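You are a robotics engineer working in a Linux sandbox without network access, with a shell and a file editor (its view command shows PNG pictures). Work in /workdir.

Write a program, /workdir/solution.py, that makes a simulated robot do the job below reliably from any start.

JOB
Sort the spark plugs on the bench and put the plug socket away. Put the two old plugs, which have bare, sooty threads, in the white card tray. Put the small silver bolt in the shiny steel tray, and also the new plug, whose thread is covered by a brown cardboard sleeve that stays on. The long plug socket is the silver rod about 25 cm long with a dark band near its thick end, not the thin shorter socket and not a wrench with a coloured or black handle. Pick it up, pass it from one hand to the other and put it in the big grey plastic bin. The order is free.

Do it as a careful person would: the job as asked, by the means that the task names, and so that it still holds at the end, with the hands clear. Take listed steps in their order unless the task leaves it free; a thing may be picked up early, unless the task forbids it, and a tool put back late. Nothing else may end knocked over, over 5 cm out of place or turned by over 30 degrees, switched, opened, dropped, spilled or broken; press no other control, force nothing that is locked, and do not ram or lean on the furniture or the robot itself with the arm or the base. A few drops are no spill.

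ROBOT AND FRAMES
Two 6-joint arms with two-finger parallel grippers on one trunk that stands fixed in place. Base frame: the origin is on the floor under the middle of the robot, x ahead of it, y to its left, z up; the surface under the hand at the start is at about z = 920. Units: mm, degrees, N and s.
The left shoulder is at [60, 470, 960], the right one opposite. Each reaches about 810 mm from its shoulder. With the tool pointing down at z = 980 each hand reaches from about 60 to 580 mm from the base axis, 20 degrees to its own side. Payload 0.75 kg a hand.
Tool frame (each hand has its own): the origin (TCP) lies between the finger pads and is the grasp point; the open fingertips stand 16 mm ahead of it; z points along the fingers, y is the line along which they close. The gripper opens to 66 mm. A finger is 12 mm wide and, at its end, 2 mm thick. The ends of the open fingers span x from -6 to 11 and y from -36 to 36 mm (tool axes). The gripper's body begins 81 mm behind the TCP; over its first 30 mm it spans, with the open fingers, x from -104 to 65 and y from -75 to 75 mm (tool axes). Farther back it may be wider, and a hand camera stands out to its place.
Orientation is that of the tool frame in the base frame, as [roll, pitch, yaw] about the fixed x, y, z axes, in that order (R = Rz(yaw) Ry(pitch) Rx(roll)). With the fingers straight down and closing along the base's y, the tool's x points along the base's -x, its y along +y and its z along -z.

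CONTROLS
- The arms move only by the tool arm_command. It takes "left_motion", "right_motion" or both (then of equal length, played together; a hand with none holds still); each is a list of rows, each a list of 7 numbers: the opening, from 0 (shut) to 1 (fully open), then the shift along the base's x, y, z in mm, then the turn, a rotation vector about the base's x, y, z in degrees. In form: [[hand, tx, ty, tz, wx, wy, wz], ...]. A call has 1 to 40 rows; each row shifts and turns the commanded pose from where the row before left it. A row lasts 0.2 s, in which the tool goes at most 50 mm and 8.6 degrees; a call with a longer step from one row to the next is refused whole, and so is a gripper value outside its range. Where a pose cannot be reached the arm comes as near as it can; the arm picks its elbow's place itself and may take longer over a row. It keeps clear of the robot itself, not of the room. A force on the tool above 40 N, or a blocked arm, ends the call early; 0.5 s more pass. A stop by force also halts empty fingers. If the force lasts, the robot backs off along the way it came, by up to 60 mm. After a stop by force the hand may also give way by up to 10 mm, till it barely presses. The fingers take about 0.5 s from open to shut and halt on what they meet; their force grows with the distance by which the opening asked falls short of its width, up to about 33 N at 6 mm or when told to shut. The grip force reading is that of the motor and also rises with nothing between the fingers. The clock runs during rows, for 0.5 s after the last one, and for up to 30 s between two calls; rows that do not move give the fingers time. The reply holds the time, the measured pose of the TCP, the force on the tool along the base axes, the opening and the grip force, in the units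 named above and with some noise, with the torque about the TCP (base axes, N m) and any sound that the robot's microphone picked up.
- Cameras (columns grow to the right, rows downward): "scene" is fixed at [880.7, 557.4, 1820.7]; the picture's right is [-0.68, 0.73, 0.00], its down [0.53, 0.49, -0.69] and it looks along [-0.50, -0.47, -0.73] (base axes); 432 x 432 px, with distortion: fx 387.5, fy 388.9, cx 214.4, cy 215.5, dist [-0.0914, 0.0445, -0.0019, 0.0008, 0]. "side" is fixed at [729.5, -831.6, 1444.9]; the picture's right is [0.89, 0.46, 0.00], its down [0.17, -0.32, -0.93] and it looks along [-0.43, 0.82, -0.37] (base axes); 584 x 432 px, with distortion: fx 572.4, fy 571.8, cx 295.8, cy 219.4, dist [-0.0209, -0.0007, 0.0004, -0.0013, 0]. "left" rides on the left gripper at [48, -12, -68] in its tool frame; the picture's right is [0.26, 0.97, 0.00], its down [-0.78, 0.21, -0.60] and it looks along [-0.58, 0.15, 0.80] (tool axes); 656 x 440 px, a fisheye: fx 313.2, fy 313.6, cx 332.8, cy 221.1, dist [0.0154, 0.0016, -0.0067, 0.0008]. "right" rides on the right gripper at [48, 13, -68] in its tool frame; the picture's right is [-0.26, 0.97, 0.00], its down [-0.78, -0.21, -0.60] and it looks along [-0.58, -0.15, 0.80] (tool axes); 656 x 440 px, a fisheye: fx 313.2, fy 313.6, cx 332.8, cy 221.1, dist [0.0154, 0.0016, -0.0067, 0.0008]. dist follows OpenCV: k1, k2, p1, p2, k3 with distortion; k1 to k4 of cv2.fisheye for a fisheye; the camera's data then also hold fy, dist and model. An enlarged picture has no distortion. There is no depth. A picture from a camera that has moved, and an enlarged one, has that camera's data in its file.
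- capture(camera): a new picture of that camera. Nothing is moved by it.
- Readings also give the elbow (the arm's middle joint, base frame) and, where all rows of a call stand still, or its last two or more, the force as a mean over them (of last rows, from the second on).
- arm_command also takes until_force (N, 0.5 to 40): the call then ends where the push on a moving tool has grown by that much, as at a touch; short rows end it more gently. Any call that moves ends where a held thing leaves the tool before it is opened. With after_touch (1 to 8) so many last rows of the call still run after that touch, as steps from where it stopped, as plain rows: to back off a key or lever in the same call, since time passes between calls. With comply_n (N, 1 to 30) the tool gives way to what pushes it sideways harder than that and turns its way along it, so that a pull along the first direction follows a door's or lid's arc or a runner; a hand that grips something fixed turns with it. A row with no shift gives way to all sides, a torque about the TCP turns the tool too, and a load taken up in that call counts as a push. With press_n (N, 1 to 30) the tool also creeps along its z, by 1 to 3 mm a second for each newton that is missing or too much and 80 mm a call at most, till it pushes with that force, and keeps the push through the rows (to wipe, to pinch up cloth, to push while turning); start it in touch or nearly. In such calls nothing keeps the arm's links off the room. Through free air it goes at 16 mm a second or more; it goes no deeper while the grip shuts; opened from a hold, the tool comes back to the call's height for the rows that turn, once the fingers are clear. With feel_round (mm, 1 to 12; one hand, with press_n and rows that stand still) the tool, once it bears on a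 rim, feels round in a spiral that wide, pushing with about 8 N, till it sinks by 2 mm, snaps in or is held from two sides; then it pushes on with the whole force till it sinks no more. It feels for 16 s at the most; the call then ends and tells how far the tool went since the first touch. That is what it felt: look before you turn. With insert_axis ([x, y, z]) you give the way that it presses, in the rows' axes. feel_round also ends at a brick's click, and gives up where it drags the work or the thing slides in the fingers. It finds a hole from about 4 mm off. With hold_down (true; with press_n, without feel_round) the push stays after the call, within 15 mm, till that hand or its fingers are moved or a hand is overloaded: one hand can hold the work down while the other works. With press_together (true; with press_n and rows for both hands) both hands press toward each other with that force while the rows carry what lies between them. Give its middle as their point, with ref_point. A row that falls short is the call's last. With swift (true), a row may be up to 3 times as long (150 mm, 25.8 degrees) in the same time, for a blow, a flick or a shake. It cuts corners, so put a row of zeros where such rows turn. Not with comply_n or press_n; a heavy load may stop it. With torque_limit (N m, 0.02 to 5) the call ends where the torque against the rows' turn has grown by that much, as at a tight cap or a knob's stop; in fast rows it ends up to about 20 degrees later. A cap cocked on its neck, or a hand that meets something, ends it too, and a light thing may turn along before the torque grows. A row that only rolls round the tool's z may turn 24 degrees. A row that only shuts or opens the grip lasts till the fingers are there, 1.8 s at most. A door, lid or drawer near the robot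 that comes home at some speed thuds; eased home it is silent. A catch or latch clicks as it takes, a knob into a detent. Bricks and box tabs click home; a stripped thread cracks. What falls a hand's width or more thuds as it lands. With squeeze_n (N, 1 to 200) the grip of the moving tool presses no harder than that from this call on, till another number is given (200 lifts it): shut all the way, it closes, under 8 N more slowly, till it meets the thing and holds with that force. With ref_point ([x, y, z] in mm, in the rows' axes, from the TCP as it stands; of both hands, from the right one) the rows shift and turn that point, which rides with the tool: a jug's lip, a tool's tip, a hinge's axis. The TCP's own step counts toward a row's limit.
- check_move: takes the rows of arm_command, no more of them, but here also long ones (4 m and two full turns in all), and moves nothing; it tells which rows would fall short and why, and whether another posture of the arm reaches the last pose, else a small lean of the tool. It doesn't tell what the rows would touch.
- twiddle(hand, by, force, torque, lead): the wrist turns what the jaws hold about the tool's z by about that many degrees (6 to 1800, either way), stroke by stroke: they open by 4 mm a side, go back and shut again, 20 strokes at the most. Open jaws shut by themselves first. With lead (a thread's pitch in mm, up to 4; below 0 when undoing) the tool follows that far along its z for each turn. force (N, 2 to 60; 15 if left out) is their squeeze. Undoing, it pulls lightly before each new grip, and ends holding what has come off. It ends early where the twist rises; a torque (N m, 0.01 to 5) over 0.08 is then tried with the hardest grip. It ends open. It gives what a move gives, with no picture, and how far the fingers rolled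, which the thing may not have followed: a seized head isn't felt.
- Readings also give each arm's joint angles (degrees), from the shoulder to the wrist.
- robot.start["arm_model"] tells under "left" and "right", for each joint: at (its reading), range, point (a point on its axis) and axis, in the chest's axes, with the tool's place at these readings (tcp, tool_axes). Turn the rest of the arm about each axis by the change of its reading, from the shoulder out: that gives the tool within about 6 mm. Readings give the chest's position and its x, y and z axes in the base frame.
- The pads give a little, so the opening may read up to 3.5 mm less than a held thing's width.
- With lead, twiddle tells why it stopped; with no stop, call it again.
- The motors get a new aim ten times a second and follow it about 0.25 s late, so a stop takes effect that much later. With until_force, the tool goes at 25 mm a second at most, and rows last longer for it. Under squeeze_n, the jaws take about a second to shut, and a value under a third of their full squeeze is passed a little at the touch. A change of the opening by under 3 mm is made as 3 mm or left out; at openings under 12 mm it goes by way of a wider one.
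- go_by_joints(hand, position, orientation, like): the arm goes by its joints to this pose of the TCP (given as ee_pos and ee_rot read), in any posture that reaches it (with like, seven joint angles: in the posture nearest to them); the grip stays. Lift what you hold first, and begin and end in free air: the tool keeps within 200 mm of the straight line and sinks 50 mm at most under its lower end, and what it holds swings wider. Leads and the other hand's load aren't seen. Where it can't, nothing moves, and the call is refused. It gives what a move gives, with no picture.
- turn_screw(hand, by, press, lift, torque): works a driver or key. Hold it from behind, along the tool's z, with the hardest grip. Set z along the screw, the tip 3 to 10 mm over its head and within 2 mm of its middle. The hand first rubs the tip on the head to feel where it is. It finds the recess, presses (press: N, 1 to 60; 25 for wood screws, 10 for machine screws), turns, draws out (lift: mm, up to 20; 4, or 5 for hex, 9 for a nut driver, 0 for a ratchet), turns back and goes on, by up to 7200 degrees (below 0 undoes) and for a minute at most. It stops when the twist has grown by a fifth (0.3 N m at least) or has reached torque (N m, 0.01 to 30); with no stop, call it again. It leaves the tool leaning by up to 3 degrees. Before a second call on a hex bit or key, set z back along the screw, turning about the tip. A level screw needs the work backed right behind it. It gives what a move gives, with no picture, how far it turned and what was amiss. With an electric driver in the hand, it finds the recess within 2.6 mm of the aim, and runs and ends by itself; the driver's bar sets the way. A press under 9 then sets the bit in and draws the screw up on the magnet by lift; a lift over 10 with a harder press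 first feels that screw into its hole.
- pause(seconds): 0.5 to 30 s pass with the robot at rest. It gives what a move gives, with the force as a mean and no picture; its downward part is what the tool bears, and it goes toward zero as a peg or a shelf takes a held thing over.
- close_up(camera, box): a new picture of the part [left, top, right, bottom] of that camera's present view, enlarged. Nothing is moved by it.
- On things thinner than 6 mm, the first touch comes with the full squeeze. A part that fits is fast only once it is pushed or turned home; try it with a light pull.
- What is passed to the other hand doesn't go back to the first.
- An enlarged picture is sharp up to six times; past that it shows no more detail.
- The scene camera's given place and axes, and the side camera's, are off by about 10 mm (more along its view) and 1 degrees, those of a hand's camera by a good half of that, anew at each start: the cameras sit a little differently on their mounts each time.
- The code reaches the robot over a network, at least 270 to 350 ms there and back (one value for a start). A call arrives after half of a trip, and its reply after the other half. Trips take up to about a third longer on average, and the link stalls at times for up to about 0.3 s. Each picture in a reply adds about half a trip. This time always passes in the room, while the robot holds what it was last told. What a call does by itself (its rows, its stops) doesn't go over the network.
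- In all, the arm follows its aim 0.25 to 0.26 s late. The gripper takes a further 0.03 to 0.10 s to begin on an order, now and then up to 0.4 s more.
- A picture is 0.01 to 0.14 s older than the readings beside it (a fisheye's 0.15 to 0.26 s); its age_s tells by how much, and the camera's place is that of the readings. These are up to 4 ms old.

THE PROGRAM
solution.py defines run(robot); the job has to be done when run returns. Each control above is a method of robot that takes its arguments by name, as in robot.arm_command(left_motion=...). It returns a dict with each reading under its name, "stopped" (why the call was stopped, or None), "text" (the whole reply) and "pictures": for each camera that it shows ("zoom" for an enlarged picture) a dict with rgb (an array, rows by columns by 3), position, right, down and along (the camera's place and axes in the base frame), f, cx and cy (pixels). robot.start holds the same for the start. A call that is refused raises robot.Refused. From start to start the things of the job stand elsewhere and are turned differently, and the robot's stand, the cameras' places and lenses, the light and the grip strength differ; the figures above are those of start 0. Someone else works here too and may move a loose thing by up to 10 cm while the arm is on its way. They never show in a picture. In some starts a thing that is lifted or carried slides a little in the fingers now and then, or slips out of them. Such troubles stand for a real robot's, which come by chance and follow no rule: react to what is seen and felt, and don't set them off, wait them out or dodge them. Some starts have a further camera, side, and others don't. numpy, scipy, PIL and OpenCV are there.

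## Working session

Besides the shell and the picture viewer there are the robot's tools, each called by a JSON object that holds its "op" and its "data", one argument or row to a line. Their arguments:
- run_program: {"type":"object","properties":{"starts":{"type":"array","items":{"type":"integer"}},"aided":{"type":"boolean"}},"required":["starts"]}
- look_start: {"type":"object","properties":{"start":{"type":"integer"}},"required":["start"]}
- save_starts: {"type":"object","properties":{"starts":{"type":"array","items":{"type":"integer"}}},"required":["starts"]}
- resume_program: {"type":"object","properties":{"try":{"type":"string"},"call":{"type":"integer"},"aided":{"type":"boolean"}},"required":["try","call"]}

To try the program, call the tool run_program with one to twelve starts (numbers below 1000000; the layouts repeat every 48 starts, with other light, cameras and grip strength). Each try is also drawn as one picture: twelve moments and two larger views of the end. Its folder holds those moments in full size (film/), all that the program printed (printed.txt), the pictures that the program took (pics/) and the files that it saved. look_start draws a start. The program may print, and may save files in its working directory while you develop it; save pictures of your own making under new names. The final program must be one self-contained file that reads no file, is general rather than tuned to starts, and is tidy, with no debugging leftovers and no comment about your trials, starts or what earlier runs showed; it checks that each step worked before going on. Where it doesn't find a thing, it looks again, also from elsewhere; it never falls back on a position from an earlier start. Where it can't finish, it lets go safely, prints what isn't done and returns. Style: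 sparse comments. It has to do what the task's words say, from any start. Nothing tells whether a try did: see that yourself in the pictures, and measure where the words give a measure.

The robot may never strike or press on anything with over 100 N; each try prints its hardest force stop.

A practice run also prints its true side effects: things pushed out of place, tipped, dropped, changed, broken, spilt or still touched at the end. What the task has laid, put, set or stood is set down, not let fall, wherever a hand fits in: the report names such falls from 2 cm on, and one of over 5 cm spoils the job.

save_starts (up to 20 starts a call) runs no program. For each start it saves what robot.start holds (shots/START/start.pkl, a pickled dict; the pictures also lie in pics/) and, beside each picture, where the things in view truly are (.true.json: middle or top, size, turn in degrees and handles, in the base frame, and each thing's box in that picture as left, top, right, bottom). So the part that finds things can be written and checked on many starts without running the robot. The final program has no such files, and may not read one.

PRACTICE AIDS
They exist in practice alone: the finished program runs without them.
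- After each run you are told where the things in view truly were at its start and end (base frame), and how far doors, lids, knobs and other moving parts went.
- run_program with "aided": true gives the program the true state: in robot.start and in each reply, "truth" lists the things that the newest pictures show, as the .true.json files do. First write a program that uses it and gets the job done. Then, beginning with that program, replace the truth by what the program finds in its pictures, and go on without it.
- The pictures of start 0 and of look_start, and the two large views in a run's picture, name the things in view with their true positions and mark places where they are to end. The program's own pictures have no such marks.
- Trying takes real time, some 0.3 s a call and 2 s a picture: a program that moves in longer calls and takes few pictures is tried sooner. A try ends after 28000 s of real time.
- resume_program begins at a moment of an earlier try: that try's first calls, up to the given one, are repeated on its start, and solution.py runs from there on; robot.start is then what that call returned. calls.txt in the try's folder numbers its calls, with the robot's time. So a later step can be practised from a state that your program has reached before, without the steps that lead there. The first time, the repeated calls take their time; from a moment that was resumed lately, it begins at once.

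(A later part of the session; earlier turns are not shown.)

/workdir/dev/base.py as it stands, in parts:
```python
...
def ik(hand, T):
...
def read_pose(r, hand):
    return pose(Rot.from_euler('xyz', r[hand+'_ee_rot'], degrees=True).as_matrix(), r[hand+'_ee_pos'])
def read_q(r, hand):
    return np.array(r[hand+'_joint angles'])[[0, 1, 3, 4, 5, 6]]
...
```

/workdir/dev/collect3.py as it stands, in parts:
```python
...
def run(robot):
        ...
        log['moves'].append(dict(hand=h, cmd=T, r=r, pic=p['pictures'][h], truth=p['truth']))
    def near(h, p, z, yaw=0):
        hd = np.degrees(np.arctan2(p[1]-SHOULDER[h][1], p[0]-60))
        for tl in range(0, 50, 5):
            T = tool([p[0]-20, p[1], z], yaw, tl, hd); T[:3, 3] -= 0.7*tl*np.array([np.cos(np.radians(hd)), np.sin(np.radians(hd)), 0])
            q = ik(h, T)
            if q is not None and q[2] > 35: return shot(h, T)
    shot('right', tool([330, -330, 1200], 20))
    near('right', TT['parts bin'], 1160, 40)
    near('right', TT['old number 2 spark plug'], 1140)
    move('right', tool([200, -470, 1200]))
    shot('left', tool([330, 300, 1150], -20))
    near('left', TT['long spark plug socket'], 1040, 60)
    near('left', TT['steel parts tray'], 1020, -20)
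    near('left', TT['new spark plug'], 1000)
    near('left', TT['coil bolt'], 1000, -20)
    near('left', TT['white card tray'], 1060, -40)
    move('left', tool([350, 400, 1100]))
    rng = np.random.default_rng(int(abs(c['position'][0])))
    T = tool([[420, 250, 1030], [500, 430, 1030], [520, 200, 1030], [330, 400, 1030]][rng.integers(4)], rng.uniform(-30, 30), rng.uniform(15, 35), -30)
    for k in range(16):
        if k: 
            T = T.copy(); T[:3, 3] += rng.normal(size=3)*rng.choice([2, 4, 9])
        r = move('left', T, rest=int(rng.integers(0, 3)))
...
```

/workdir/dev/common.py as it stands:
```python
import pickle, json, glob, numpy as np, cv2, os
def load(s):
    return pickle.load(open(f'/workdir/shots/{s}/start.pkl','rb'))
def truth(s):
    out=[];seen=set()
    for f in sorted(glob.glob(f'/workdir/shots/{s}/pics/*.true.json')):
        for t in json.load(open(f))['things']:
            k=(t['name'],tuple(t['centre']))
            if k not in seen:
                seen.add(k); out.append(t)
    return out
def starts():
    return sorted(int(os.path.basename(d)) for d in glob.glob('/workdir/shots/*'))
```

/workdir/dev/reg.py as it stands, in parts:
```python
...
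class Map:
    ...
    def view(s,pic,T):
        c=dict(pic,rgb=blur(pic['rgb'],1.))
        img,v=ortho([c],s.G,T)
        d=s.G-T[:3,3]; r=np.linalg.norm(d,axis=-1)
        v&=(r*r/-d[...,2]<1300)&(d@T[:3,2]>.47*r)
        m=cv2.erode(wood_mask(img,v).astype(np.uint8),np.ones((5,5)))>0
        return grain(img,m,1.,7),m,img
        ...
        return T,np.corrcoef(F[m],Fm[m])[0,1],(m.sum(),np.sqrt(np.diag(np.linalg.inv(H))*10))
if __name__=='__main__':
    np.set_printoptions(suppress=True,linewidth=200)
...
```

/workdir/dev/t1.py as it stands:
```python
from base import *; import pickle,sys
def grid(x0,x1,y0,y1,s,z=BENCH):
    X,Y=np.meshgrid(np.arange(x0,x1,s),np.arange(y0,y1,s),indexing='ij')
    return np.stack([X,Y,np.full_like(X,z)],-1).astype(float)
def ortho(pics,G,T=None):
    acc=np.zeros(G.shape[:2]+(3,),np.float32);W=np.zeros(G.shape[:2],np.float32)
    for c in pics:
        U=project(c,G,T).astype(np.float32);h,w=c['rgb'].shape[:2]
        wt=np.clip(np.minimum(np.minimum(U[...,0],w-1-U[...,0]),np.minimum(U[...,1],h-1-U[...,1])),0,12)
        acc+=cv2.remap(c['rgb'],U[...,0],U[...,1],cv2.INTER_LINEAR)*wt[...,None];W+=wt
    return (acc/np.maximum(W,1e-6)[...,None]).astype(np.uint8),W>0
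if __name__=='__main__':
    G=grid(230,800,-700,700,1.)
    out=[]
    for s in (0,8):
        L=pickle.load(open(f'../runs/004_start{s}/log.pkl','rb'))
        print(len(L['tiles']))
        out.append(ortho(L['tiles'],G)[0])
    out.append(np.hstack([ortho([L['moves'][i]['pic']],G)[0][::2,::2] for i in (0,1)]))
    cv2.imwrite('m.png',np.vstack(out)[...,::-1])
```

```bash
cd /workdir/dev
cat > t4.py <<'E'
from base import *; import pickle,glob
np.set_printoptions(suppress=True,linewidth=200,precision=2)
for s in (1,12):
    L=pickle.load(open(f'../runs/007_start{s}/log.pkl','rb')); prev=None
    for T,r in L['steps'][:9]+L['steps'][-2:]:
        qc=ik('left',T);q=read_q(r,'left')
        if prev is not None: print(qc-prev[0],q-prev[1],q-qc,np.round(read_pose(r,'left')[:3,3]-T[:3,3],1))
        prev=qc,q
    print()
import matplotlib
E
python3 t4.py 2>&1 | grep -v -i 'traceback\|matplotlib\|File'
```

```text
[ 0.6   0.82 -1.55 -0.33  0.74  0.7 ] [ 0.6  0.9 -1.4 -0.2  0.   0.1] [ 0.    0.09  1.19 -0.1  -0.97  0.07] [-1.   1.3 -7.1]
[ 0.17 -0.31  0.56 -0.1  -0.24  0.21] [ 0.1  0.1 -0.2 -0.1  0.1  0.2] [-0.07  0.51  0.43 -0.1  -0.63  0.06] [ 0.7  0.4 -6. ]
[ 0.16  2.13 -2.91 -0.08  0.78  0.17] [ 0.2  1.3 -1.9 -0.1  0.6  0.2] [-0.03 -0.32  1.44 -0.12 -0.81  0.08] [-2.7  2.  -5.5]
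[-0.39 -0.2   0.18  0.21  0.01 -0.46] [-0.1  0.  -0.1  0.   0.2 -0.3] [ 0.26 -0.12  1.16 -0.33 -0.63  0.24] [-2.9  0.4 -6.1]
[ 0.39 -0.01 -0.1  -0.22  0.12  0.46] [0.  0.1 0.  0.  0.  0.1] [-0.13 -0.01  1.26 -0.12 -0.75 -0.12] [-1.1  2.9 -6.5]
[-0.6   0.79 -0.9   0.33  0.1  -0.7 ] [-0.2  0.5 -0.9  0.1  0.2 -0.3] [ 0.27 -0.3   1.26 -0.35 -0.64  0.28] [-3.6  0.5 -4.7]
[ 0.45  1.46 -1.93 -0.24  0.48  0.52] [ 0.2  1.5 -1.9  0.   0.4  0.3] [ 0.02 -0.26  1.29 -0.1  -0.72  0.07] [-2.   1.9 -5. ]
[ 1.62  4.36 -8.02 -0.83  3.68  1.77] [ 1.6  4.3 -7.7 -0.8  3.5  1.7] [ 0.   -0.32  1.6  -0.08 -0.91  0.  ] [-2.3  2.1 -6.2]
[ 0.02 -2.59  2.94 -0.02 -0.35  0.04] [ 0.   0.1  1.  -0.1  0.2  0.1] [-0.02  2.37 -0.34 -0.16 -0.36  0.06] [  4.1  -1.9 -19.8]
[0. 0. 0. 0. 0. 0.] [ 0.  -0.1  0.2  0.   0.   0. ] [-0.02  2.27 -0.14 -0.16 -0.36  0.06] [  3.6  -1.7 -19.8]

[-0.7  -0.3   0.19  0.31  0.33 -0.76] [-0.7  0.   0.2  0.3  0.  -0.8] [ 0.13 -0.25  0.54 -0.23 -0.77  0.31] [-0.8  0.1 -0.5]
[-0.21  0.43 -2.84 -0.45  2.34  0.73] [-0.2  0.1 -1.9 -0.2  2.3  0.4] [ 0.13 -0.58  1.47  0.02 -0.8  -0.03] [-4.7 -0.7 -3.8]
[-0.05 -0.26 -0.33 -0.1   0.57  0.18] [-0.1  0.  -0.3  0.   0.6  0.1] [ 0.08 -0.32  1.5   0.13 -0.78 -0.1 ] [-4.3 -0.3 -6.5]
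[ 0.64  0.46  0.14 -0.17 -0.77  0.48] [ 0.4  0.2  0.  -0.3 -0.3  0.6] [-0.16 -0.58  1.36 -0.   -0.31  0.01] [-5.2  0.9 -3.8]
[ 0.1  -0.03  0.26  0.   -0.25  0.02] [ 0.1  0.  -0.1  0.  -0.3  0.1] [-0.16 -0.55  1.   -0.   -0.35  0.09] [-4.1  1.  -1.8]
[ 0.45  0.12  0.23 -0.14 -0.48  0.38] [ 0.5  0.1  0.  -0.1 -0.4  0.4] [-0.11 -0.57  0.77  0.04 -0.27  0.11] [-3.4  0.8  0.2]
[ 0.59 -1.03  3.35  0.25 -2.39 -0.24] [ 0.5  0.   3.   0.  -2.4 -0.1] [-0.2   0.46  0.41 -0.21 -0.29  0.26] [-0.6  2.6 -5.7]
[ 0.33 -1.41  0.94 -0.28  0.34  0.57] [ 0.3 -0.5  1.   0.   0.   0.2] [-0.24  1.37  0.47  0.06 -0.63 -0.11] [  1.1   1.7 -12.8]
[-2.73  1.48 -1.05  1.41  0.48 -3.3 ] [-2.3 -0.5 -0.1  1.1  0.3 -2.7] [ 0.19 -0.61  1.42 -0.25 -0.81  0.49] [-4.6 -0.9 -3.2]
[0. 0. 0. 0. 0. 0.] [ 0.   0.  -0.2  0.   0.   0. ] [ 0.19 -0.61  1.22 -0.25 -0.81  0.49] [-3.9 -0.6 -2.5]
```

```bash
cd /workdir/dev; cat > p1_geometry.py <<'E'
"""Sorts the spark plugs and the bolt into their trays, hands the plug socket over and lays it in the bin.

Units are mm and degrees; poses are 4 x 4 matrices in the base frame unless a name says otherwise.
"""
import cv2
import numpy as np
from scipy.spatial.transform import Rotation

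BENCH = 920.0
UP = np.array([0.0, 0.0, 1.0])
SIDE = {'left': 1.0, 'right': -1.0}
OTHER = {'left': 'right', 'right': 'left'}
SHOULDER = {hand: np.array([60.0, 470.0 * side, 960.0]) for hand, side in SIDE.items()}
UPPER_ARM, FOREARM, WRIST = np.array([60.0, 0.0, 300.0]), 300.0, 200.0
JOINT_LOW = np.array([-120.0, -95.0, 24.0, -160.0, 10.0, -166.0])
JOINT_HIGH = np.array([120.0, 65.0, 168.0, 160.0, 120.0, 166.0])
FULL_OPEN = 66.0
PAD = np.array([3.0, 0.0, 16.0])  # midway between the fingertips, in the tool frame


class Trouble(Exception):
    """A step didn't work out."""


# ---------------------------------------------------------------- geometry

def turn(axis, angle):
    """Rotation matrices about the coordinate axis 0, 1 or 2."""
    a = np.radians(angle)
    i, j = (axis + 1) % 3, (axis + 2) % 3
    R = np.zeros(np.shape(a) + (3, 3))
    R[..., axis, axis] = 1
    R[..., i, i] = R[..., j, j] = np.cos(a)
    R[..., j, i], R[..., i, j] = np.sin(a), -np.sin(a)
    return R


def pose(R=np.eye(3), p=(0, 0, 0)):
    T = np.zeros(np.broadcast_shapes(np.shape(R)[:-2], np.shape(p)[:-1]) + (4, 4))
    T[..., :3, :3], T[..., :3, 3], T[..., 3, 3] = R, p, 1
    return T


def inverse(T):
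    R = np.swapaxes(T[..., :3, :3], -1, -2)
    return pose(R, -(R @ T[..., :3, 3:])[..., 0])


def carry(T, points):
    return np.asarray(points, float) @ np.swapaxes(T[..., :3, :3], -1, -2) + T[..., None, :3, 3]


def shifted(T, step):
    return pose(T[..., :3, :3], T[..., :3, 3] + step)


def spin(vector):
    return Rotation.from_rotvec(vector, degrees=True).as_matrix()


def nudged(T, change):
    """T shifted by change[:3] and turned about its own origin by change[3:]."""
    return pose(spin(change[..., 3:]) @ T[..., :3, :3], T[..., :3, 3] + change[..., :3])


def between(A, B):
    """The shift and rotation vector that lead from A to B."""
    twist = Rotation.from_matrix(B[:3, :3] @ A[:3, :3].T).as_rotvec(degrees=True)
    return np.r_[B[:3, 3] - A[:3, 3], twist]


def length(v):
    return np.linalg.norm(v, axis=-1)


def ramp(value, low, high):
    return np.clip((value - low) / (high - low), 0, 1)


def forward(q):
    """The tool's pose and the elbow's place, relative to the shoulder."""
    heading = turn(2, q[..., 0])
    elbow = heading @ turn(1, q[..., 1]) @ UPPER_ARM
    fore = heading @ turn(1, q[..., 1] + q[..., 2])
    R = fore @ turn(2, q[..., 3]) @ turn(1, q[..., 4]) @ turn(2, q[..., 5])
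    return pose(R, elbow + FOREARM * fore[..., 2] + WRIST * R[..., 2]), elbow


def backward(T):
    """Joint angles for a tool pose relative to the shoulder; the elbow is straight where it is too far."""
    w = T[..., :3, 3] - WRIST * T[..., :3, 2]
    a, b, d = length(UPPER_ARM), FOREARM, length(w)
    heading = np.degrees(np.arctan2(w[..., 1], w[..., 0]))
    slope = np.arctan2(length(w[..., :2]), w[..., 2])
    upper = slope - np.arccos(np.clip((a * a + d * d - b * b) / (2 * a * d), -1, 1))
    fore = np.degrees(slope + np.arccos(np.clip((b * b + d * d - a * a) / (2 * b * d), -1, 1)))
    shoulder = np.degrees(upper - np.arctan2(UPPER_ARM[0], UPPER_ARM[2]))
    M = turn(1, -fore) @ turn(2, -heading) @ T[..., :3, :3]
    wrist = np.degrees([np.arctan2(M[..., 1, 2], M[..., 0, 2]), np.arccos(np.clip(M[..., 2, 2], -1, 1)),
                        np.arctan2(M[..., 2, 1], -M[..., 2, 0])])
    return np.stack([heading, shoulder, fore - shoulder, *wrist], -1)


def joint_room(q):
    return np.minimum(q - JOINT_LOW, JOINT_HIGH - q).min(-1)


def evolve(score, seeds, spread, rng, rounds=10, brood=30, shrink=0.08):
    """Improves each seed by a narrowing random search; returns them with their scores, best first."""
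    X = np.array(seeds, float)
    for k in np.geomspace(1, shrink, rounds):
        Y = X[:, None] + rng.normal(size=(len(X), brood, X.shape[1])) * spread * k
        Y[:, 0] = X
        marks = score(Y.reshape(-1, X.shape[1])).reshape(len(X), brood)
        X, best = Y[np.arange(len(X)), marks.argmax(1)], marks.max(1)
    order = np.argsort(-best)
    return X[order], best[order]


def in_batches(function, X, size=3000):
    return np.concatenate([function(X[i:i + size]) for i in range(0, len(X), size)])

E
cat > p2_camera.py <<'E'

# ---------------------------------------------------------------- pictures

def blur(image, sigma):
    return cv2.GaussianBlur(image, (0, 0), sigma)


def shrunk(mask, size):
    return cv2.erode(mask.astype(np.uint8), np.ones((size, size))) > 0


def stated_pose(picture):
    axes = np.stack([picture['right'], picture['down'], picture['along']], 1)
    return pose(Rotation.from_matrix(axes).as_matrix(), picture['position'])


def project(picture, eye, points):
    d = (np.asarray(points, float) - eye[:3, 3]) @ eye[:3, :3]
    x, y, z = d[..., 0], d[..., 1], d[..., 2]
    k = picture.get('dist')
    if picture.get('model') == 'fisheye':
        r = np.hypot(x, y) + 1e-9
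        angle = np.arctan2(r, z)
        t = np.minimum(angle ** 2, 1.7)
        gain = angle * (1 + t * (k[0] + t * (k[1] + t * (k[2] + t * k[3])))) / r
        u, v = x * gain, y * gain
    else:
        u, v = x / np.maximum(z, 1), y / np.maximum(z, 1)
        if k is not None:
            t = np.minimum(u * u + v * v, 1)
            gain = 1 + t * (k[0] + t * (k[1] + t * k[4]))
            u, v = (u * gain + 2 * k[2] * u * v + k[3] * (t + 2 * u * u),
                    v * gain + 2 * k[3] * u * v + k[2] * (t + 2 * v * v))
    pixels = np.stack([picture['f'] * u + picture['cx'], picture.get('fy', picture['f']) * v + picture['cy']], -1)
    return np.clip(pixels, -2e4, 2e4).astype(np.float32)


def stitch(tiles):
    """One large picture out of close-ups of a fixed camera."""
    f = float(np.median([t['f'] for t in tiles]))
    corners = np.array([(np.array([[0, 0], t['rgb'].shape[1::-1]]) - [t['cx'], t['cy']]) * f / t['f'] for t in tiles])
    low = corners.min((0, 1))
    size = tuple(int(n) for n in corners.max((0, 1)) - low)
    total = np.zeros(size[::-1] + (4,), np.float32)
    for tile, (corner, _) in zip(tiles, corners):
        layer = np.dstack([tile['rgb'], np.ones(tile['rgb'].shape[:2])]).astype(np.float32)
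        total += cv2.warpAffine(layer, np.c_[np.eye(2) * f / tile['f'], corner - low], size)
    rgb = (total[..., :3] / np.maximum(total[..., 3:], 1e-3)).astype(np.uint8)
    return {'rgb': rgb, 'f': f, 'cx': -low[0], 'cy': -low[1], 'covered': total[..., 3] > 0.5}


class Grid:
    """A rectangle of the bench, sampled with rows along x and columns along y."""

    def __init__(self, low, high, step):
        self.low, self.step = np.array(low, float), step
        axes = [np.arange(a, b, step) for a, b in zip(low, high)]
        self.xy = np.stack(np.meshgrid(*axes, indexing='ij'), -1)

    def points(self, height=0.0):
        return np.dstack([self.xy, np.full(self.xy.shape[:2], BENCH + height)])

    def read(self, layer, xy):
        index = ((xy - self.low) / self.step).astype(np.float32)
        return cv2.remap(layer, index[..., 1], index[..., 0], cv2.INTER_LINEAR, borderMode=cv2.BORDER_REPLICATE)


class View:
    """A picture with its camera's pose, as brightness, yellowness and redness relative to the bench's wood."""

    def __init__(self, picture, eye, hidden=()):
        self.picture, self.eye = picture, eye
        rgb = np.log(blur(picture['rgb'].astype(np.float32), 0.7) + 6)
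        rows, columns = np.indices(rgb.shape[:2])
        self.seen = np.array(picture.get('covered', rows >= 0), np.uint8)
        if picture.get('model') == 'fisheye':
            self.seen[np.hypot(columns - picture['cx'], rows - picture['cy']) > 1.04 * picture['f']] = 0
        for part in hidden:
            ahead = part[(part - eye[:3, 3]) @ eye[:3, 2] > 3]
            if len(ahead) > 2:
                cv2.fillConvexPoly(self.seen, cv2.convexHull(self.pixels(ahead).astype(np.int32)), 0)
        light, yellow, red = rgb.mean(-1), rgb[..., 0] - rgb[..., 2], rgb[..., 0] - rgb[..., 1]
        woody = (self.seen > 0) & (yellow > 0.15) & (red > -0.02) & (red < 0.65 * yellow) & (light > 3.9)
        if woody.sum() < 500:
            woody = rows >= 0
        for _ in range(2):
            tone = [np.median(layer[woody][::5]) for layer in (light, yellow, red)]
            woody &= yellow >= min(0.7 * tone[1], tone[1])
        scale = max(tone[1], 0.25)
        off_hue = red - tone[2] - (yellow - tone[1]) * tone[2] / scale
        self.colour = np.dstack([light - tone[0], (yellow - tone[1]) / scale, off_hue, self.seen]).astype(np.float32)
        self.tone = tone

    def pixels(self, points):
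        return project(self.picture, self.eye, points)

    def flat(self, grid, height=0.0):
        """The picture laid on a level plane; its fourth layer tells what was seen."""
        points = grid.points(height)
        pixels = self.pixels(points)
        sheet = cv2.remap(self.colour, pixels[..., 0], pixels[..., 1], cv2.INTER_LINEAR)
        ray = points - self.eye[:3, 3]
        sheet[..., 3] *= (ray ** 2).sum(-1) < -4.5 * self.picture['f'] * ray[..., 2]
        return sheet


def wood_of(sheet):
    """How much each spot looks like bare bench, from 0 to 1."""
    light, yellow, off_hue = sheet[..., 0], sheet[..., 1], sheet[..., 2]
    return (ramp(yellow, -0.6, -0.35) * ramp(light, -1.3, -0.9) * ramp(abs(off_hue), 0.16, 0.09)
            * ramp(yellow, 1.3, 0.9))


def grain_of(sheet, mask):
    """The wood's pattern as slopes along x and y, each scaled to its local strength."""
    weight = mask.astype(np.float32)

    def mean(layer, sigma):
        return blur(layer * weight, sigma) / (blur(weight, sigma) + 1e-4)

    pattern = mean(sheet[..., 0], 1.5) - mean(sheet[..., 0], 8)
    slopes = [g / np.sqrt(mean(g * g, 10) + 1e-6) for g in np.gradient(pattern)]
    return np.dstack(slopes) * shrunk(mask, 3)[..., None]


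def ground_shift(points, centre):
    """How points laid on the bench move as the camera at centre shifts and turns."""
    ray = points - centre
    slide = np.zeros((len(points), 2, 3))
    slide[:, 0, 0] = slide[:, 1, 1] = 1
    slide[:, :, 2] = -ray[:, :2] / ray[:, 2:]
    return np.concatenate([slide, np.radians(np.cross(ray[:, None], slide))], 2)


def match_grain(view, chart, spread, rng):
    """Corrects a view's pose till its wood grain lies on the chart's; returns the fit and the points that share in it."""
    ahead = view.eye[:2, 3] + 130 * view.eye[:2, 2]
    grid = Grid(ahead - 340, ahead + 340, 2.0)
    points = grid.points()

    def bare(sheet):
        return shrunk((wood_of(sheet) > 0.7) & (sheet[..., 3] > 0.99), 5)

    known = chart.flat(grid)
    known_bare, half = bare(known), 12
    known_grain = grain_of(known, known_bare)
    for reach in (int(10 + 7 * spread[3]), 7):
        sheet = view.flat(grid)
        mask = bare(sheet)
        grain, padded = grain_of(sheet, mask), np.pad(known_grain, ((reach, reach), (reach, reach), (0, 0)))
        starts = range(0, len(mask) - 2 * half, 16)
        cells = [(i, j) for i in starts for j in starts if mask[i:i + 2 * half, j:j + 2 * half].mean() > 0.35]
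        if len(cells) < 5:
            return 0.0, None
        size = 2 * (half + reach)
        fits = np.array([cv2.matchTemplate(padded[i:i + size, j:j + size], grain[i:i + 2 * half, j:j + 2 * half],
                                           cv2.TM_CCORR) for i, j in cells]) / (8 * half ** 2)
        fits = np.pad(fits, ((0, 0), (1, 1), (1, 1)))
        shift = ground_shift(np.array([points[i + half, j + half] for i, j in cells]), view.eye[:3, 3]) / grid.step

        def score(X):
            index = np.rint(X @ shift.reshape(-1, 6).T).astype(int).reshape(len(X), -1, 2) + reach + 1
            index = np.clip(index, 0, 2 * reach + 2)
            return fits[np.arange(len(cells)), index[..., 0], index[..., 1]].sum(1) - 0.05 * length(X / spread) ** 2

        seeds = rng.normal(size=(20000, 6)) * spread
        seeds = seeds[np.argsort(-in_batches(score, seeds))[:60]]
        view.eye = nudged(view.eye, evolve(score, seeds, spread / 2, rng, 14, 40)[0][0])
        spread = np.array([3, 3, 3, 0.7, 0.7, 0.7])
    for _ in range(4):
        sheet = view.flat(grid)
        mask = bare(sheet) & known_bare
        a, b = grain_of(sheet, mask), grain_of(known, mask)
        mask = shrunk(mask, 5)
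        if mask.sum() < 1500:
            return 0.0, None
        slopes = np.stack([g[mask] for g in np.gradient((a + b) / 2, grid.step, axis=(0, 1))], -1)
        A = (slopes @ ground_shift(points[mask], view.eye[:3, 3])).reshape(-1, 6)
        miss = (a - b)[mask].ravel()
        weighted = A.T / (1 + miss ** 2)
        view.eye = nudged(view.eye, 1.4 * np.linalg.solve(weighted @ A + np.eye(6), weighted @ miss))
    return min(np.corrcoef(a[mask][:, k], b[mask][:, k])[0, 1] for k in (0, 1)), points[mask]


# ---------------------------------------------------------------- calibration

def finger_edges():
    """Points on the outline of the open fingers' ends as the hand camera sees it, and the outline's direction."""
    points, ways = [], []
    for side in (1, -1):
        for a, b, count in (((-1.9, 33, 16), (-16.4, 36.9, -25), 10), ((7.9, 33, 16), (-1.9, 33, 16), 4),
                            ((13.5, 47.1, -12), (7.9, 35, 16), 8)):
            a, b = np.multiply(a, (1, side, 1)), np.multiply(b, (1, side, 1))
            points += list(np.linspace(a, b, count + 2)[1:-1])
            ways += [(b - a) * side / length(b - a)] * count
    return np.array(points), np.array(ways)


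class Rig:
    """Where the hands and cameras truly are: their errors are fitted to all pictures matched so far."""
    SCENE_SPREAD = [10, 10, 10, 1, 1, 1]
    # joint zeros, the shoulder's place and turn, the camera's place and turn about the fingertips
    ARM_SPREAD = [0.7, 0.7, 0.7, 2, 2, 2, 2, 2, 2, 0.3, 0.3, 0.3, 0.6, 0.6, 1, 0.5, 0.5, 0.5]
    SPREAD = np.array(SCENE_SPREAD + 2 * ARM_SPREAD)

    def __init__(self, scene_picture):
        self.stated = stated_pose(scene_picture)
        self.errors = np.zeros(len(self.SPREAD))
        self.matches = {hand: [] for hand in SIDE}
        self.mounts = {}
        for hand, s in SIDE.items():
            axes = [[0.256 * s, -0.7756, -0.577], [0.9667, 0.2054 * s, 0.1528 * s], [0, -0.5968, 0.8024]]
            self.mounts[hand] = pose(Rotation.from_matrix(axes).as_matrix(), [47.6, -12.5 * s, -68.1])

    def arm_errors(self, hand, errors=None):
        errors = self.errors if errors is None else errors
        return errors[6:24] if hand == 'left' else errors[24:]

    def scene(self, errors=None):
        return nudged(self.stated, (self.errors if errors is None else errors)[:6])

    def base(self, hand, errors=None):
        return nudged(pose(p=SHOULDER[hand]), self.arm_errors(hand, errors)[6:12])

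    def tool(self, hand, q, errors=None):
        return self.base(hand, errors) @ forward(q + self.arm_errors(hand, errors)[:6])[0]

    def elbow(self, hand, q):
        return forward(q)[1] + SHOULDER[hand]

    def joints(self, hand, T):
        return backward(inverse(self.base(hand)) @ T) - self.arm_errors(hand)[:6]

    def eye(self, hand, q, errors=None):
        play = nudged(pose(p=PAD), self.arm_errors(hand, errors)[12:]) @ pose(p=-PAD)
        return self.tool(hand, q, errors) @ play @ self.mounts[hand]

    def fit_mount(self, hand, pictures, rng):
        """Finds the camera's place on the hand from the outline of the open fingers; tells how well it shows."""
        light = blur(np.log(np.max([p['rgb'].mean(-1) for p in pictures], 0) + 10).astype(np.float32), 1.0)
        points, ways = finger_edges()

        def contrast(X, gap):
            u, ahead = (project(pictures[0], self.mounts[hand], p - X[:, None]) for p in (points, points + ways))
            normal = (ahead - u)[..., ::-1] * np.float32([-gap, gap]) / length(ahead - u)[..., None]
            outer, inner = (cv2.remap(light, v[..., 0], v[..., 1], cv2.INTER_LINEAR) for v in (u + normal, u - normal))
            return np.clip(np.exp(outer) - np.exp(inner), -30, 25 * gap).mean(1) / (25 * gap)

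        seeds = rng.normal(size=(6000, 3)) * [6, 5, 9]
        seeds = seeds[np.argsort(-contrast(seeds, 5))[:10]]
        seeds, marks = evolve(lambda X: contrast(X, 3), seeds, np.array([1.5, 1.5, 2.5]), rng)
        found = evolve(lambda X: contrast(X, 1.2), seeds[:3], np.array([0.6, 0.6, 1.0]), rng)[0][0]
        if marks[0] > 0.45:
            self.mounts[hand] = shifted(self.mounts[hand], found)
        return marks[0]

    def misses(self, hand, errors):
        q, from_hand, from_scene, slack = (np.array(column) for column in zip(*self.matches[hand]))

        def on_bench(eye, rays):
            centre = eye[..., None, :3, 3]
            rays = carry(eye, rays) - centre
            return centre[..., :2] + rays[..., :2] * (BENCH - centre[..., 2:]) / rays[..., 2:]

        return (on_bench(self.eye(hand, q, errors), from_hand) - on_bench(self.scene(errors), from_scene)) / slack

    def learn(self, hand, q, eye, scene, points, rng):
        """Takes in that the cameras at eye and scene both saw these bench points."""
        points = points[rng.choice(len(points), 16)]
        ray = points - eye[:3, 3]
        slack = 1.5 + 0.004 * length(ray) ** 2 / -ray[:, 2]
        self.matches[hand].append((q, carry(inverse(eye), points), carry(inverse(scene), points), slack[:, None]))

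        def misses(errors):
            return np.concatenate([self.misses(h, errors).reshape(-1, 32) for h in SIDE if self.matches[h]])

        for _ in range(3):
            now = misses(self.errors)
            slopes = np.array([misses(self.errors + 0.01 * step) - now for step in np.diag(self.SPREAD)]) / 0.01
            trust = 1 / np.sqrt(1 + (now ** 2).mean(1, keepdims=True))
            A, b = (slopes * trust).reshape(len(slopes), -1), (now * trust).ravel()
            self.errors -= self.SPREAD * np.linalg.solve(A @ A.T + np.eye(len(A)), A @ b + self.errors / self.SPREAD)

E
cat > tcal.py <<'E'
import pickle,sys,glob,time
exec(open('p1_geometry.py').read()+open('p2_camera.py').read())
np.set_printoptions(suppress=True,linewidth=220,precision=2)
def rq(r,h): return backward(pose(Rotation.from_euler('xyz',r[h+'_ee_rot'],degrees=True).as_matrix(),r[h+'_ee_pos']-SHOULDER[h]))
def calib(f,verbose=True):
    L=pickle.load(open(f,'rb'));rng=np.random.default_rng(0);t=time.time()
    rig=Rig(L['start']['pictures']['scene']);chart=View(stitch(L['tiles']),rig.scene())
    out=[];mk=[]
    for h in SIDE: mk.append(rig.fit_mount(h,[L['start']['pictures'][h]]+[m['pic'] for m in L['moves'] if m['hand']==h][:1],rng))
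    for m in (L['moves'] if len(L['moves'])<12 else L['moves'][12:20]):
        h=m['hand'];q=rq(m['r'],h);v=View(m['pic'],rig.eye(h,q));e0=v.eye;chart.eye=rig.scene()
        sp=np.array([12,12,8,3,3,3.]) if len(rig.matches[h])<2 else np.array([5,5,4,1,1,1.])
        fit,pts=match_grain(v,chart,sp,rng)
        d=between(e0@inverse(rig.mounts[h]),v.eye@inverse(rig.mounts[h]))
        if fit>.4: rig.learn(h,q,v.eye,chart.eye,pts,rng)
        out.append('%s%.2f/%.1f/%.1f'%(h[0],fit,length(d[:3]),length(d[3:])))
    chart.eye=rig.scene()
    if verbose: print(f.split('/')[2],np.round(mk,2),' '.join(out),'%.0fs'%(time.time()-t),np.round(chart.tone,2),np.round(v.tone,2))
    return L,rig,chart
if __name__=='__main__':
    for f in sorted(glob.glob('../runs/00[47]*/log.pkl')):
        L,rig,chart=calib(f)
        pickle.dump((rig.errors,rig.mounts),open(f.replace('log.pkl','rig.pkl'),'wb'))
E
python3 tcal.py
```

```text
004_start0 [1.   0.94] l0.78/11.4/3.9 l0.60/3.1/0.3 l0.78/1.4/0.2 l0.72/1.7/0.5 r0.86/15.3/2.5 r0.72/4.0/0.9 r0.70/3.0/0.3 r0.74/0.6/0.3 4s [4.83 0.34 0.13] [5.03 0.37 0.13]
004_start2 [1. 1.] l0.84/18.3/2.5 l0.87/1.8/0.1 l0.86/2.7/0.3 l0.81/0.9/0.1 r0.57/3.2/1.5 r0.71/1.4/0.3 r0.60/1.6/0.2 r0.68/2.1/0.3 3s [4.93 0.25 0.06] [5.12 0.3  0.11]
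004_start8 [1. 1.] l0.77/30.6/3.8 l0.76/2.1/0.3 l0.79/3.0/0.4 l0.87/3.1/0.2 r0.69/8.6/4.6 r0.69/7.1/1.1 r0.66/2.4/0.4 r0.61/1.7/0.2 4s [5.07 0.4  0.18] [5.02 0.38 0.15]
007_start1 [1. 1.] r0.84/11.9/1.4 r0.87/6.6/0.8 r0.87/4.4/0.8 l0.75/9.0/4.7 l0.78/2.6/1.1 l0.82/2.7/0.5 l0.79/1.4/0.1 l0.73/0.6/0.2 l0.79/1.8/0.2 4s [5.06 0.31 0.1 ] [4.96 0.27 0.08]
007_start10 [1. 1.] r0.54/13.9/3.7 r0.63/6.0/0.3 r0.71/2.4/0.4 l0.71/2.9/1.4 l0.52/1.7/0.4 l0.58/2.7/0.4 l0.58/0.7/0.1 l0.64/0.4/0.1 l0.76/0.6/0.2 4s [4.92 0.31 0.11] [5.16 0.32 0.12]
007_start12 [1. 1.] r0.87/2.0/3.1 r0.81/1.3/0.3 r0.86/0.9/0.1 l0.71/4.7/3.9 l0.85/6.0/0.7 l0.86/1.2/0.2 l0.81/2.3/0.3 l0.81/0.4/0.0 l0.85/1.1/0.2 3s [4.79 0.35 0.14] [5.17 0.34 0.12]
007_start18 [1. 1.] r0.70/44.4/6.3 r0.66/4.0/0.7 r0.64/2.9/0.6 l0.87/5.1/3.4 l0.88/4.3/1.1 l0.79/2.1/0.3 l0.77/0.9/0.3 l0.63/1.3/0.1 l0.71/0.6/0.2 4s [5.06 0.33 0.13] [5.13 0.28 0.1 ]
007_start21 [1. 1.] r0.72/22.6/2.5 r0.79/1.8/0.1 r0.83/2.5/0.5 l0.77/3.7/3.3 l0.85/3.6/0.8 l0.79/1.6/0.3 l0.81/1.6/0.2 l0.77/0.8/0.1 l0.83/1.1/0.1 4s [4.89 0.37 0.13] [5.25 0.42 0.17]
007_start22 [1. 1.] r0.71/34.9/7.1 r0.68/4.3/0.9 r0.71/3.5/0.6 l0.57/5.3/2.6 l0.35/2.6/0.8 l0.56/2.7/0.4 l0.53/2.0/0.3 l0.63/0.9/0.2 3s [4.83 0.37 0.14] [4.99 0.41 0.17]
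007_start25 [1. 1.] r0.82/22.6/2.6 r0.83/7.3/0.6 r0.87/2.0/0.5 l0.81/7.4/2.4 l0.84/3.8/0.6 l0.88/1.5/0.1 l0.83/1.1/0.1 l0.84/0.3/0.1 l0.87/0.9/0.1 4s [4.89 0.3  0.09] [5.11 0.32 0.12]
007_start30 [1. 1.] r0.83/17.9/4.3 r0.68/10.1/1.1 r0.73/3.3/0.5 l0.63/9.2/5.2 l0.83/3.6/2.2 l0.81/4.0/0.5 l0.77/2.3/0.5 3s [5.12 0.28 0.11] [5.16 0.29 0.11]
007_start5 [1. 1.] r0.75/8.6/2.1 r0.80/3.5/0.5 r0.79/2.0/0.4 l0.80/7.2/1.3 l0.86/4.7/0.5 l0.87/1.1/0.3 l0.79/1.7/0.3 l0.81/0.9/0.3 l0.83/0.8/0.2 4s [5.06 0.38 0.16] [5.14 0.32 0.1 ]
007_start9 [1. 1.] r0.78/15.1/9.0 r0.79/15.8/1.1 r0.85/3.7/0.4 l0.74/8.9/4.9 l0.79/3.8/1.2 l0.88/1.1/0.4 l0.79/2.1/0.1 l0.77/0.9/0.1 l0.85/1.2/0.2 4s [4.94 0.36 0.14] [5.15 0.31 0.1 ]
```

```bash
cd /workdir/dev; cat > lib.py <<'E'
import pickle,sys,glob,time,os
for f in sorted(glob.glob('/workdir/dev/p[1-9]_*.py')): exec(compile(open(f).read(),f,'exec'))
np.set_printoptions(suppress=True,linewidth=220,precision=2)
def rq(r,h): return backward(pose(Rotation.from_euler('xyz',r[h+'_ee_rot'],degrees=True).as_matrix(),r[h+'_ee_pos']-SHOULDER[h]))
def loadrun(name):
    f=glob.glob(f'/workdir/runs/00[47]_start{name}/log.pkl')[0]
    L=pickle.load(open(f,'rb'));rig=Rig(L['start']['pictures']['scene'])
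    rig.errors,rig.mounts=pickle.load(open(f.replace('log.pkl','rig.pkl'),'rb'))
    L['T']={t['name']:t for t in reversed(L['start']['truth'])}
    return L,rig
RUNS=[0,2,8,1,5,9,10,12,18,21,22,25,30]
def patch(pic,eye,T,ax,bx,step,grid=10):
    a,b=np.meshgrid(np.arange(*ax,step),np.arange(*bx,step))
    U=project(pic,eye,carry(T,np.stack([a,b,0*a],-1)))
    im=cv2.remap(pic['rgb'],U[...,0],U[...,1],cv2.INTER_CUBIC);g=im.copy()
    if grid:
        for v in range(-200,200,grid):
            c=(255,0,0) if v%50==0 else (0,255,255)
            cv2.line(g,(int((v-ax[0])/step),0),(int((v-ax[0])/step),3000),c);cv2.line(g,(0,int((v-bx[0])/step)),(3000,int((v-bx[0])/step)),c)
    return cv2.addWeighted(im,.78,g,.22,0)
E
cat > t5.py <<'E'
exec(open('lib.py').read())
rows=[]
for s in (8,25):
    L,rig=loadrun(s);pic=stitch(L['tiles']);t=L['T']['parts bin'];row=[]
    for z in (3,63,125):
        row.append(patch(pic,rig.scene(),pose(turn(2,t['yaw']-90),t['centre'][:2]+[920+z]),(-135,135),(-90,90),.47))
    rows.append(np.hstack(row))
L,rig=loadrun(1);pic=stitch(L['tiles'])
row=[patch(pic,rig.scene(),pose(turn(2,90),L['T']['long spark plug socket']['centre']),(-135,135),(-20,20),.3)]
for n in ('old number 1 spark plug','new spark plug'): row.append(patch(pic,rig.scene(),pose(p=L['T'][n]['centre']),(-52,52),(-20,20),.3))
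row.append(patch(pic,rig.scene(),pose(turn(2,30),L['T']['coil bolt']['centre']),(-20,20),(-20,20),.3))
r=np.hstack(row);rows.append(np.pad(r,((0,0),(0,max(0,rows[0].shape[1]-r.shape[1])),(0,0)))[:,:rows[0].shape[1]])
cv2.imwrite('m.png',np.vstack(rows)[...,::-1])
E
python3 t5.py
```

```text
(no output)
```

View /workdir/dev/m.png

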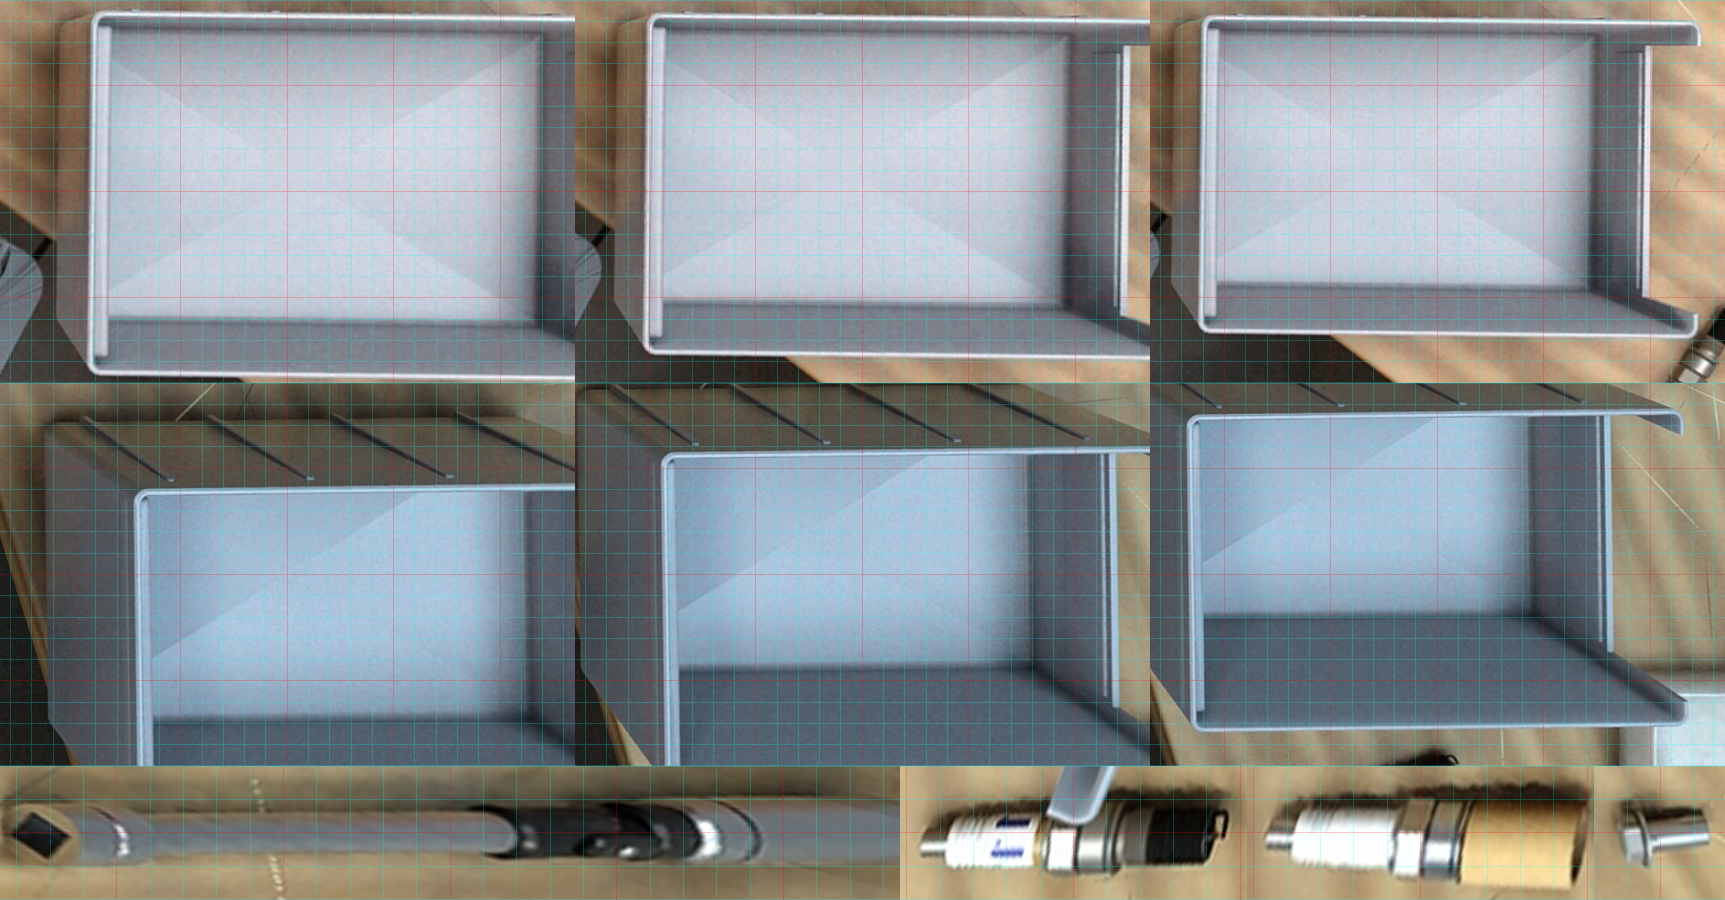

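```bash
cd /workdir/dev
cat > t6.py <<'E'
exec(open('lib.py').read())
rows=[]
for s in (2,22,30,1):
    L,rig=loadrun(s);c=np.array(L['T']['coil bolt']['centre'][:2]);g=Grid(c+[-130,-330],c+[200,390],1.3)
    m=[m for m in L['moves'] if m['hand']=='left'][3]
    row=[]
    for v in (View(stitch(L['tiles']),rig.scene()),View(m['pic'],rig.eye('left',rq(m['r'],'left')))):
        sh=v.flat(g,7);ok=sh[...,3:]>.9
        a=np.dstack([wood_of(sh)*.6+ramp(sh[...,1],.25,.6)*.4,ramp(sh[...,0],-.15,.2)*ramp(sh[...,1],-.3,-.6),ramp(sh[...,0],-.7,-1.3)])*ok
        row.append(a)
        if len(row)==1: row.append(np.dstack([ramp(sh[...,1],-1.5,1)]*3))
    rows.append(np.hstack(row))
cv2.imwrite('m.png',(np.vstack(rows)[...,::-1]*255).astype(np.uint8))
E
python3 t6.py
```

```text
(no output)
```

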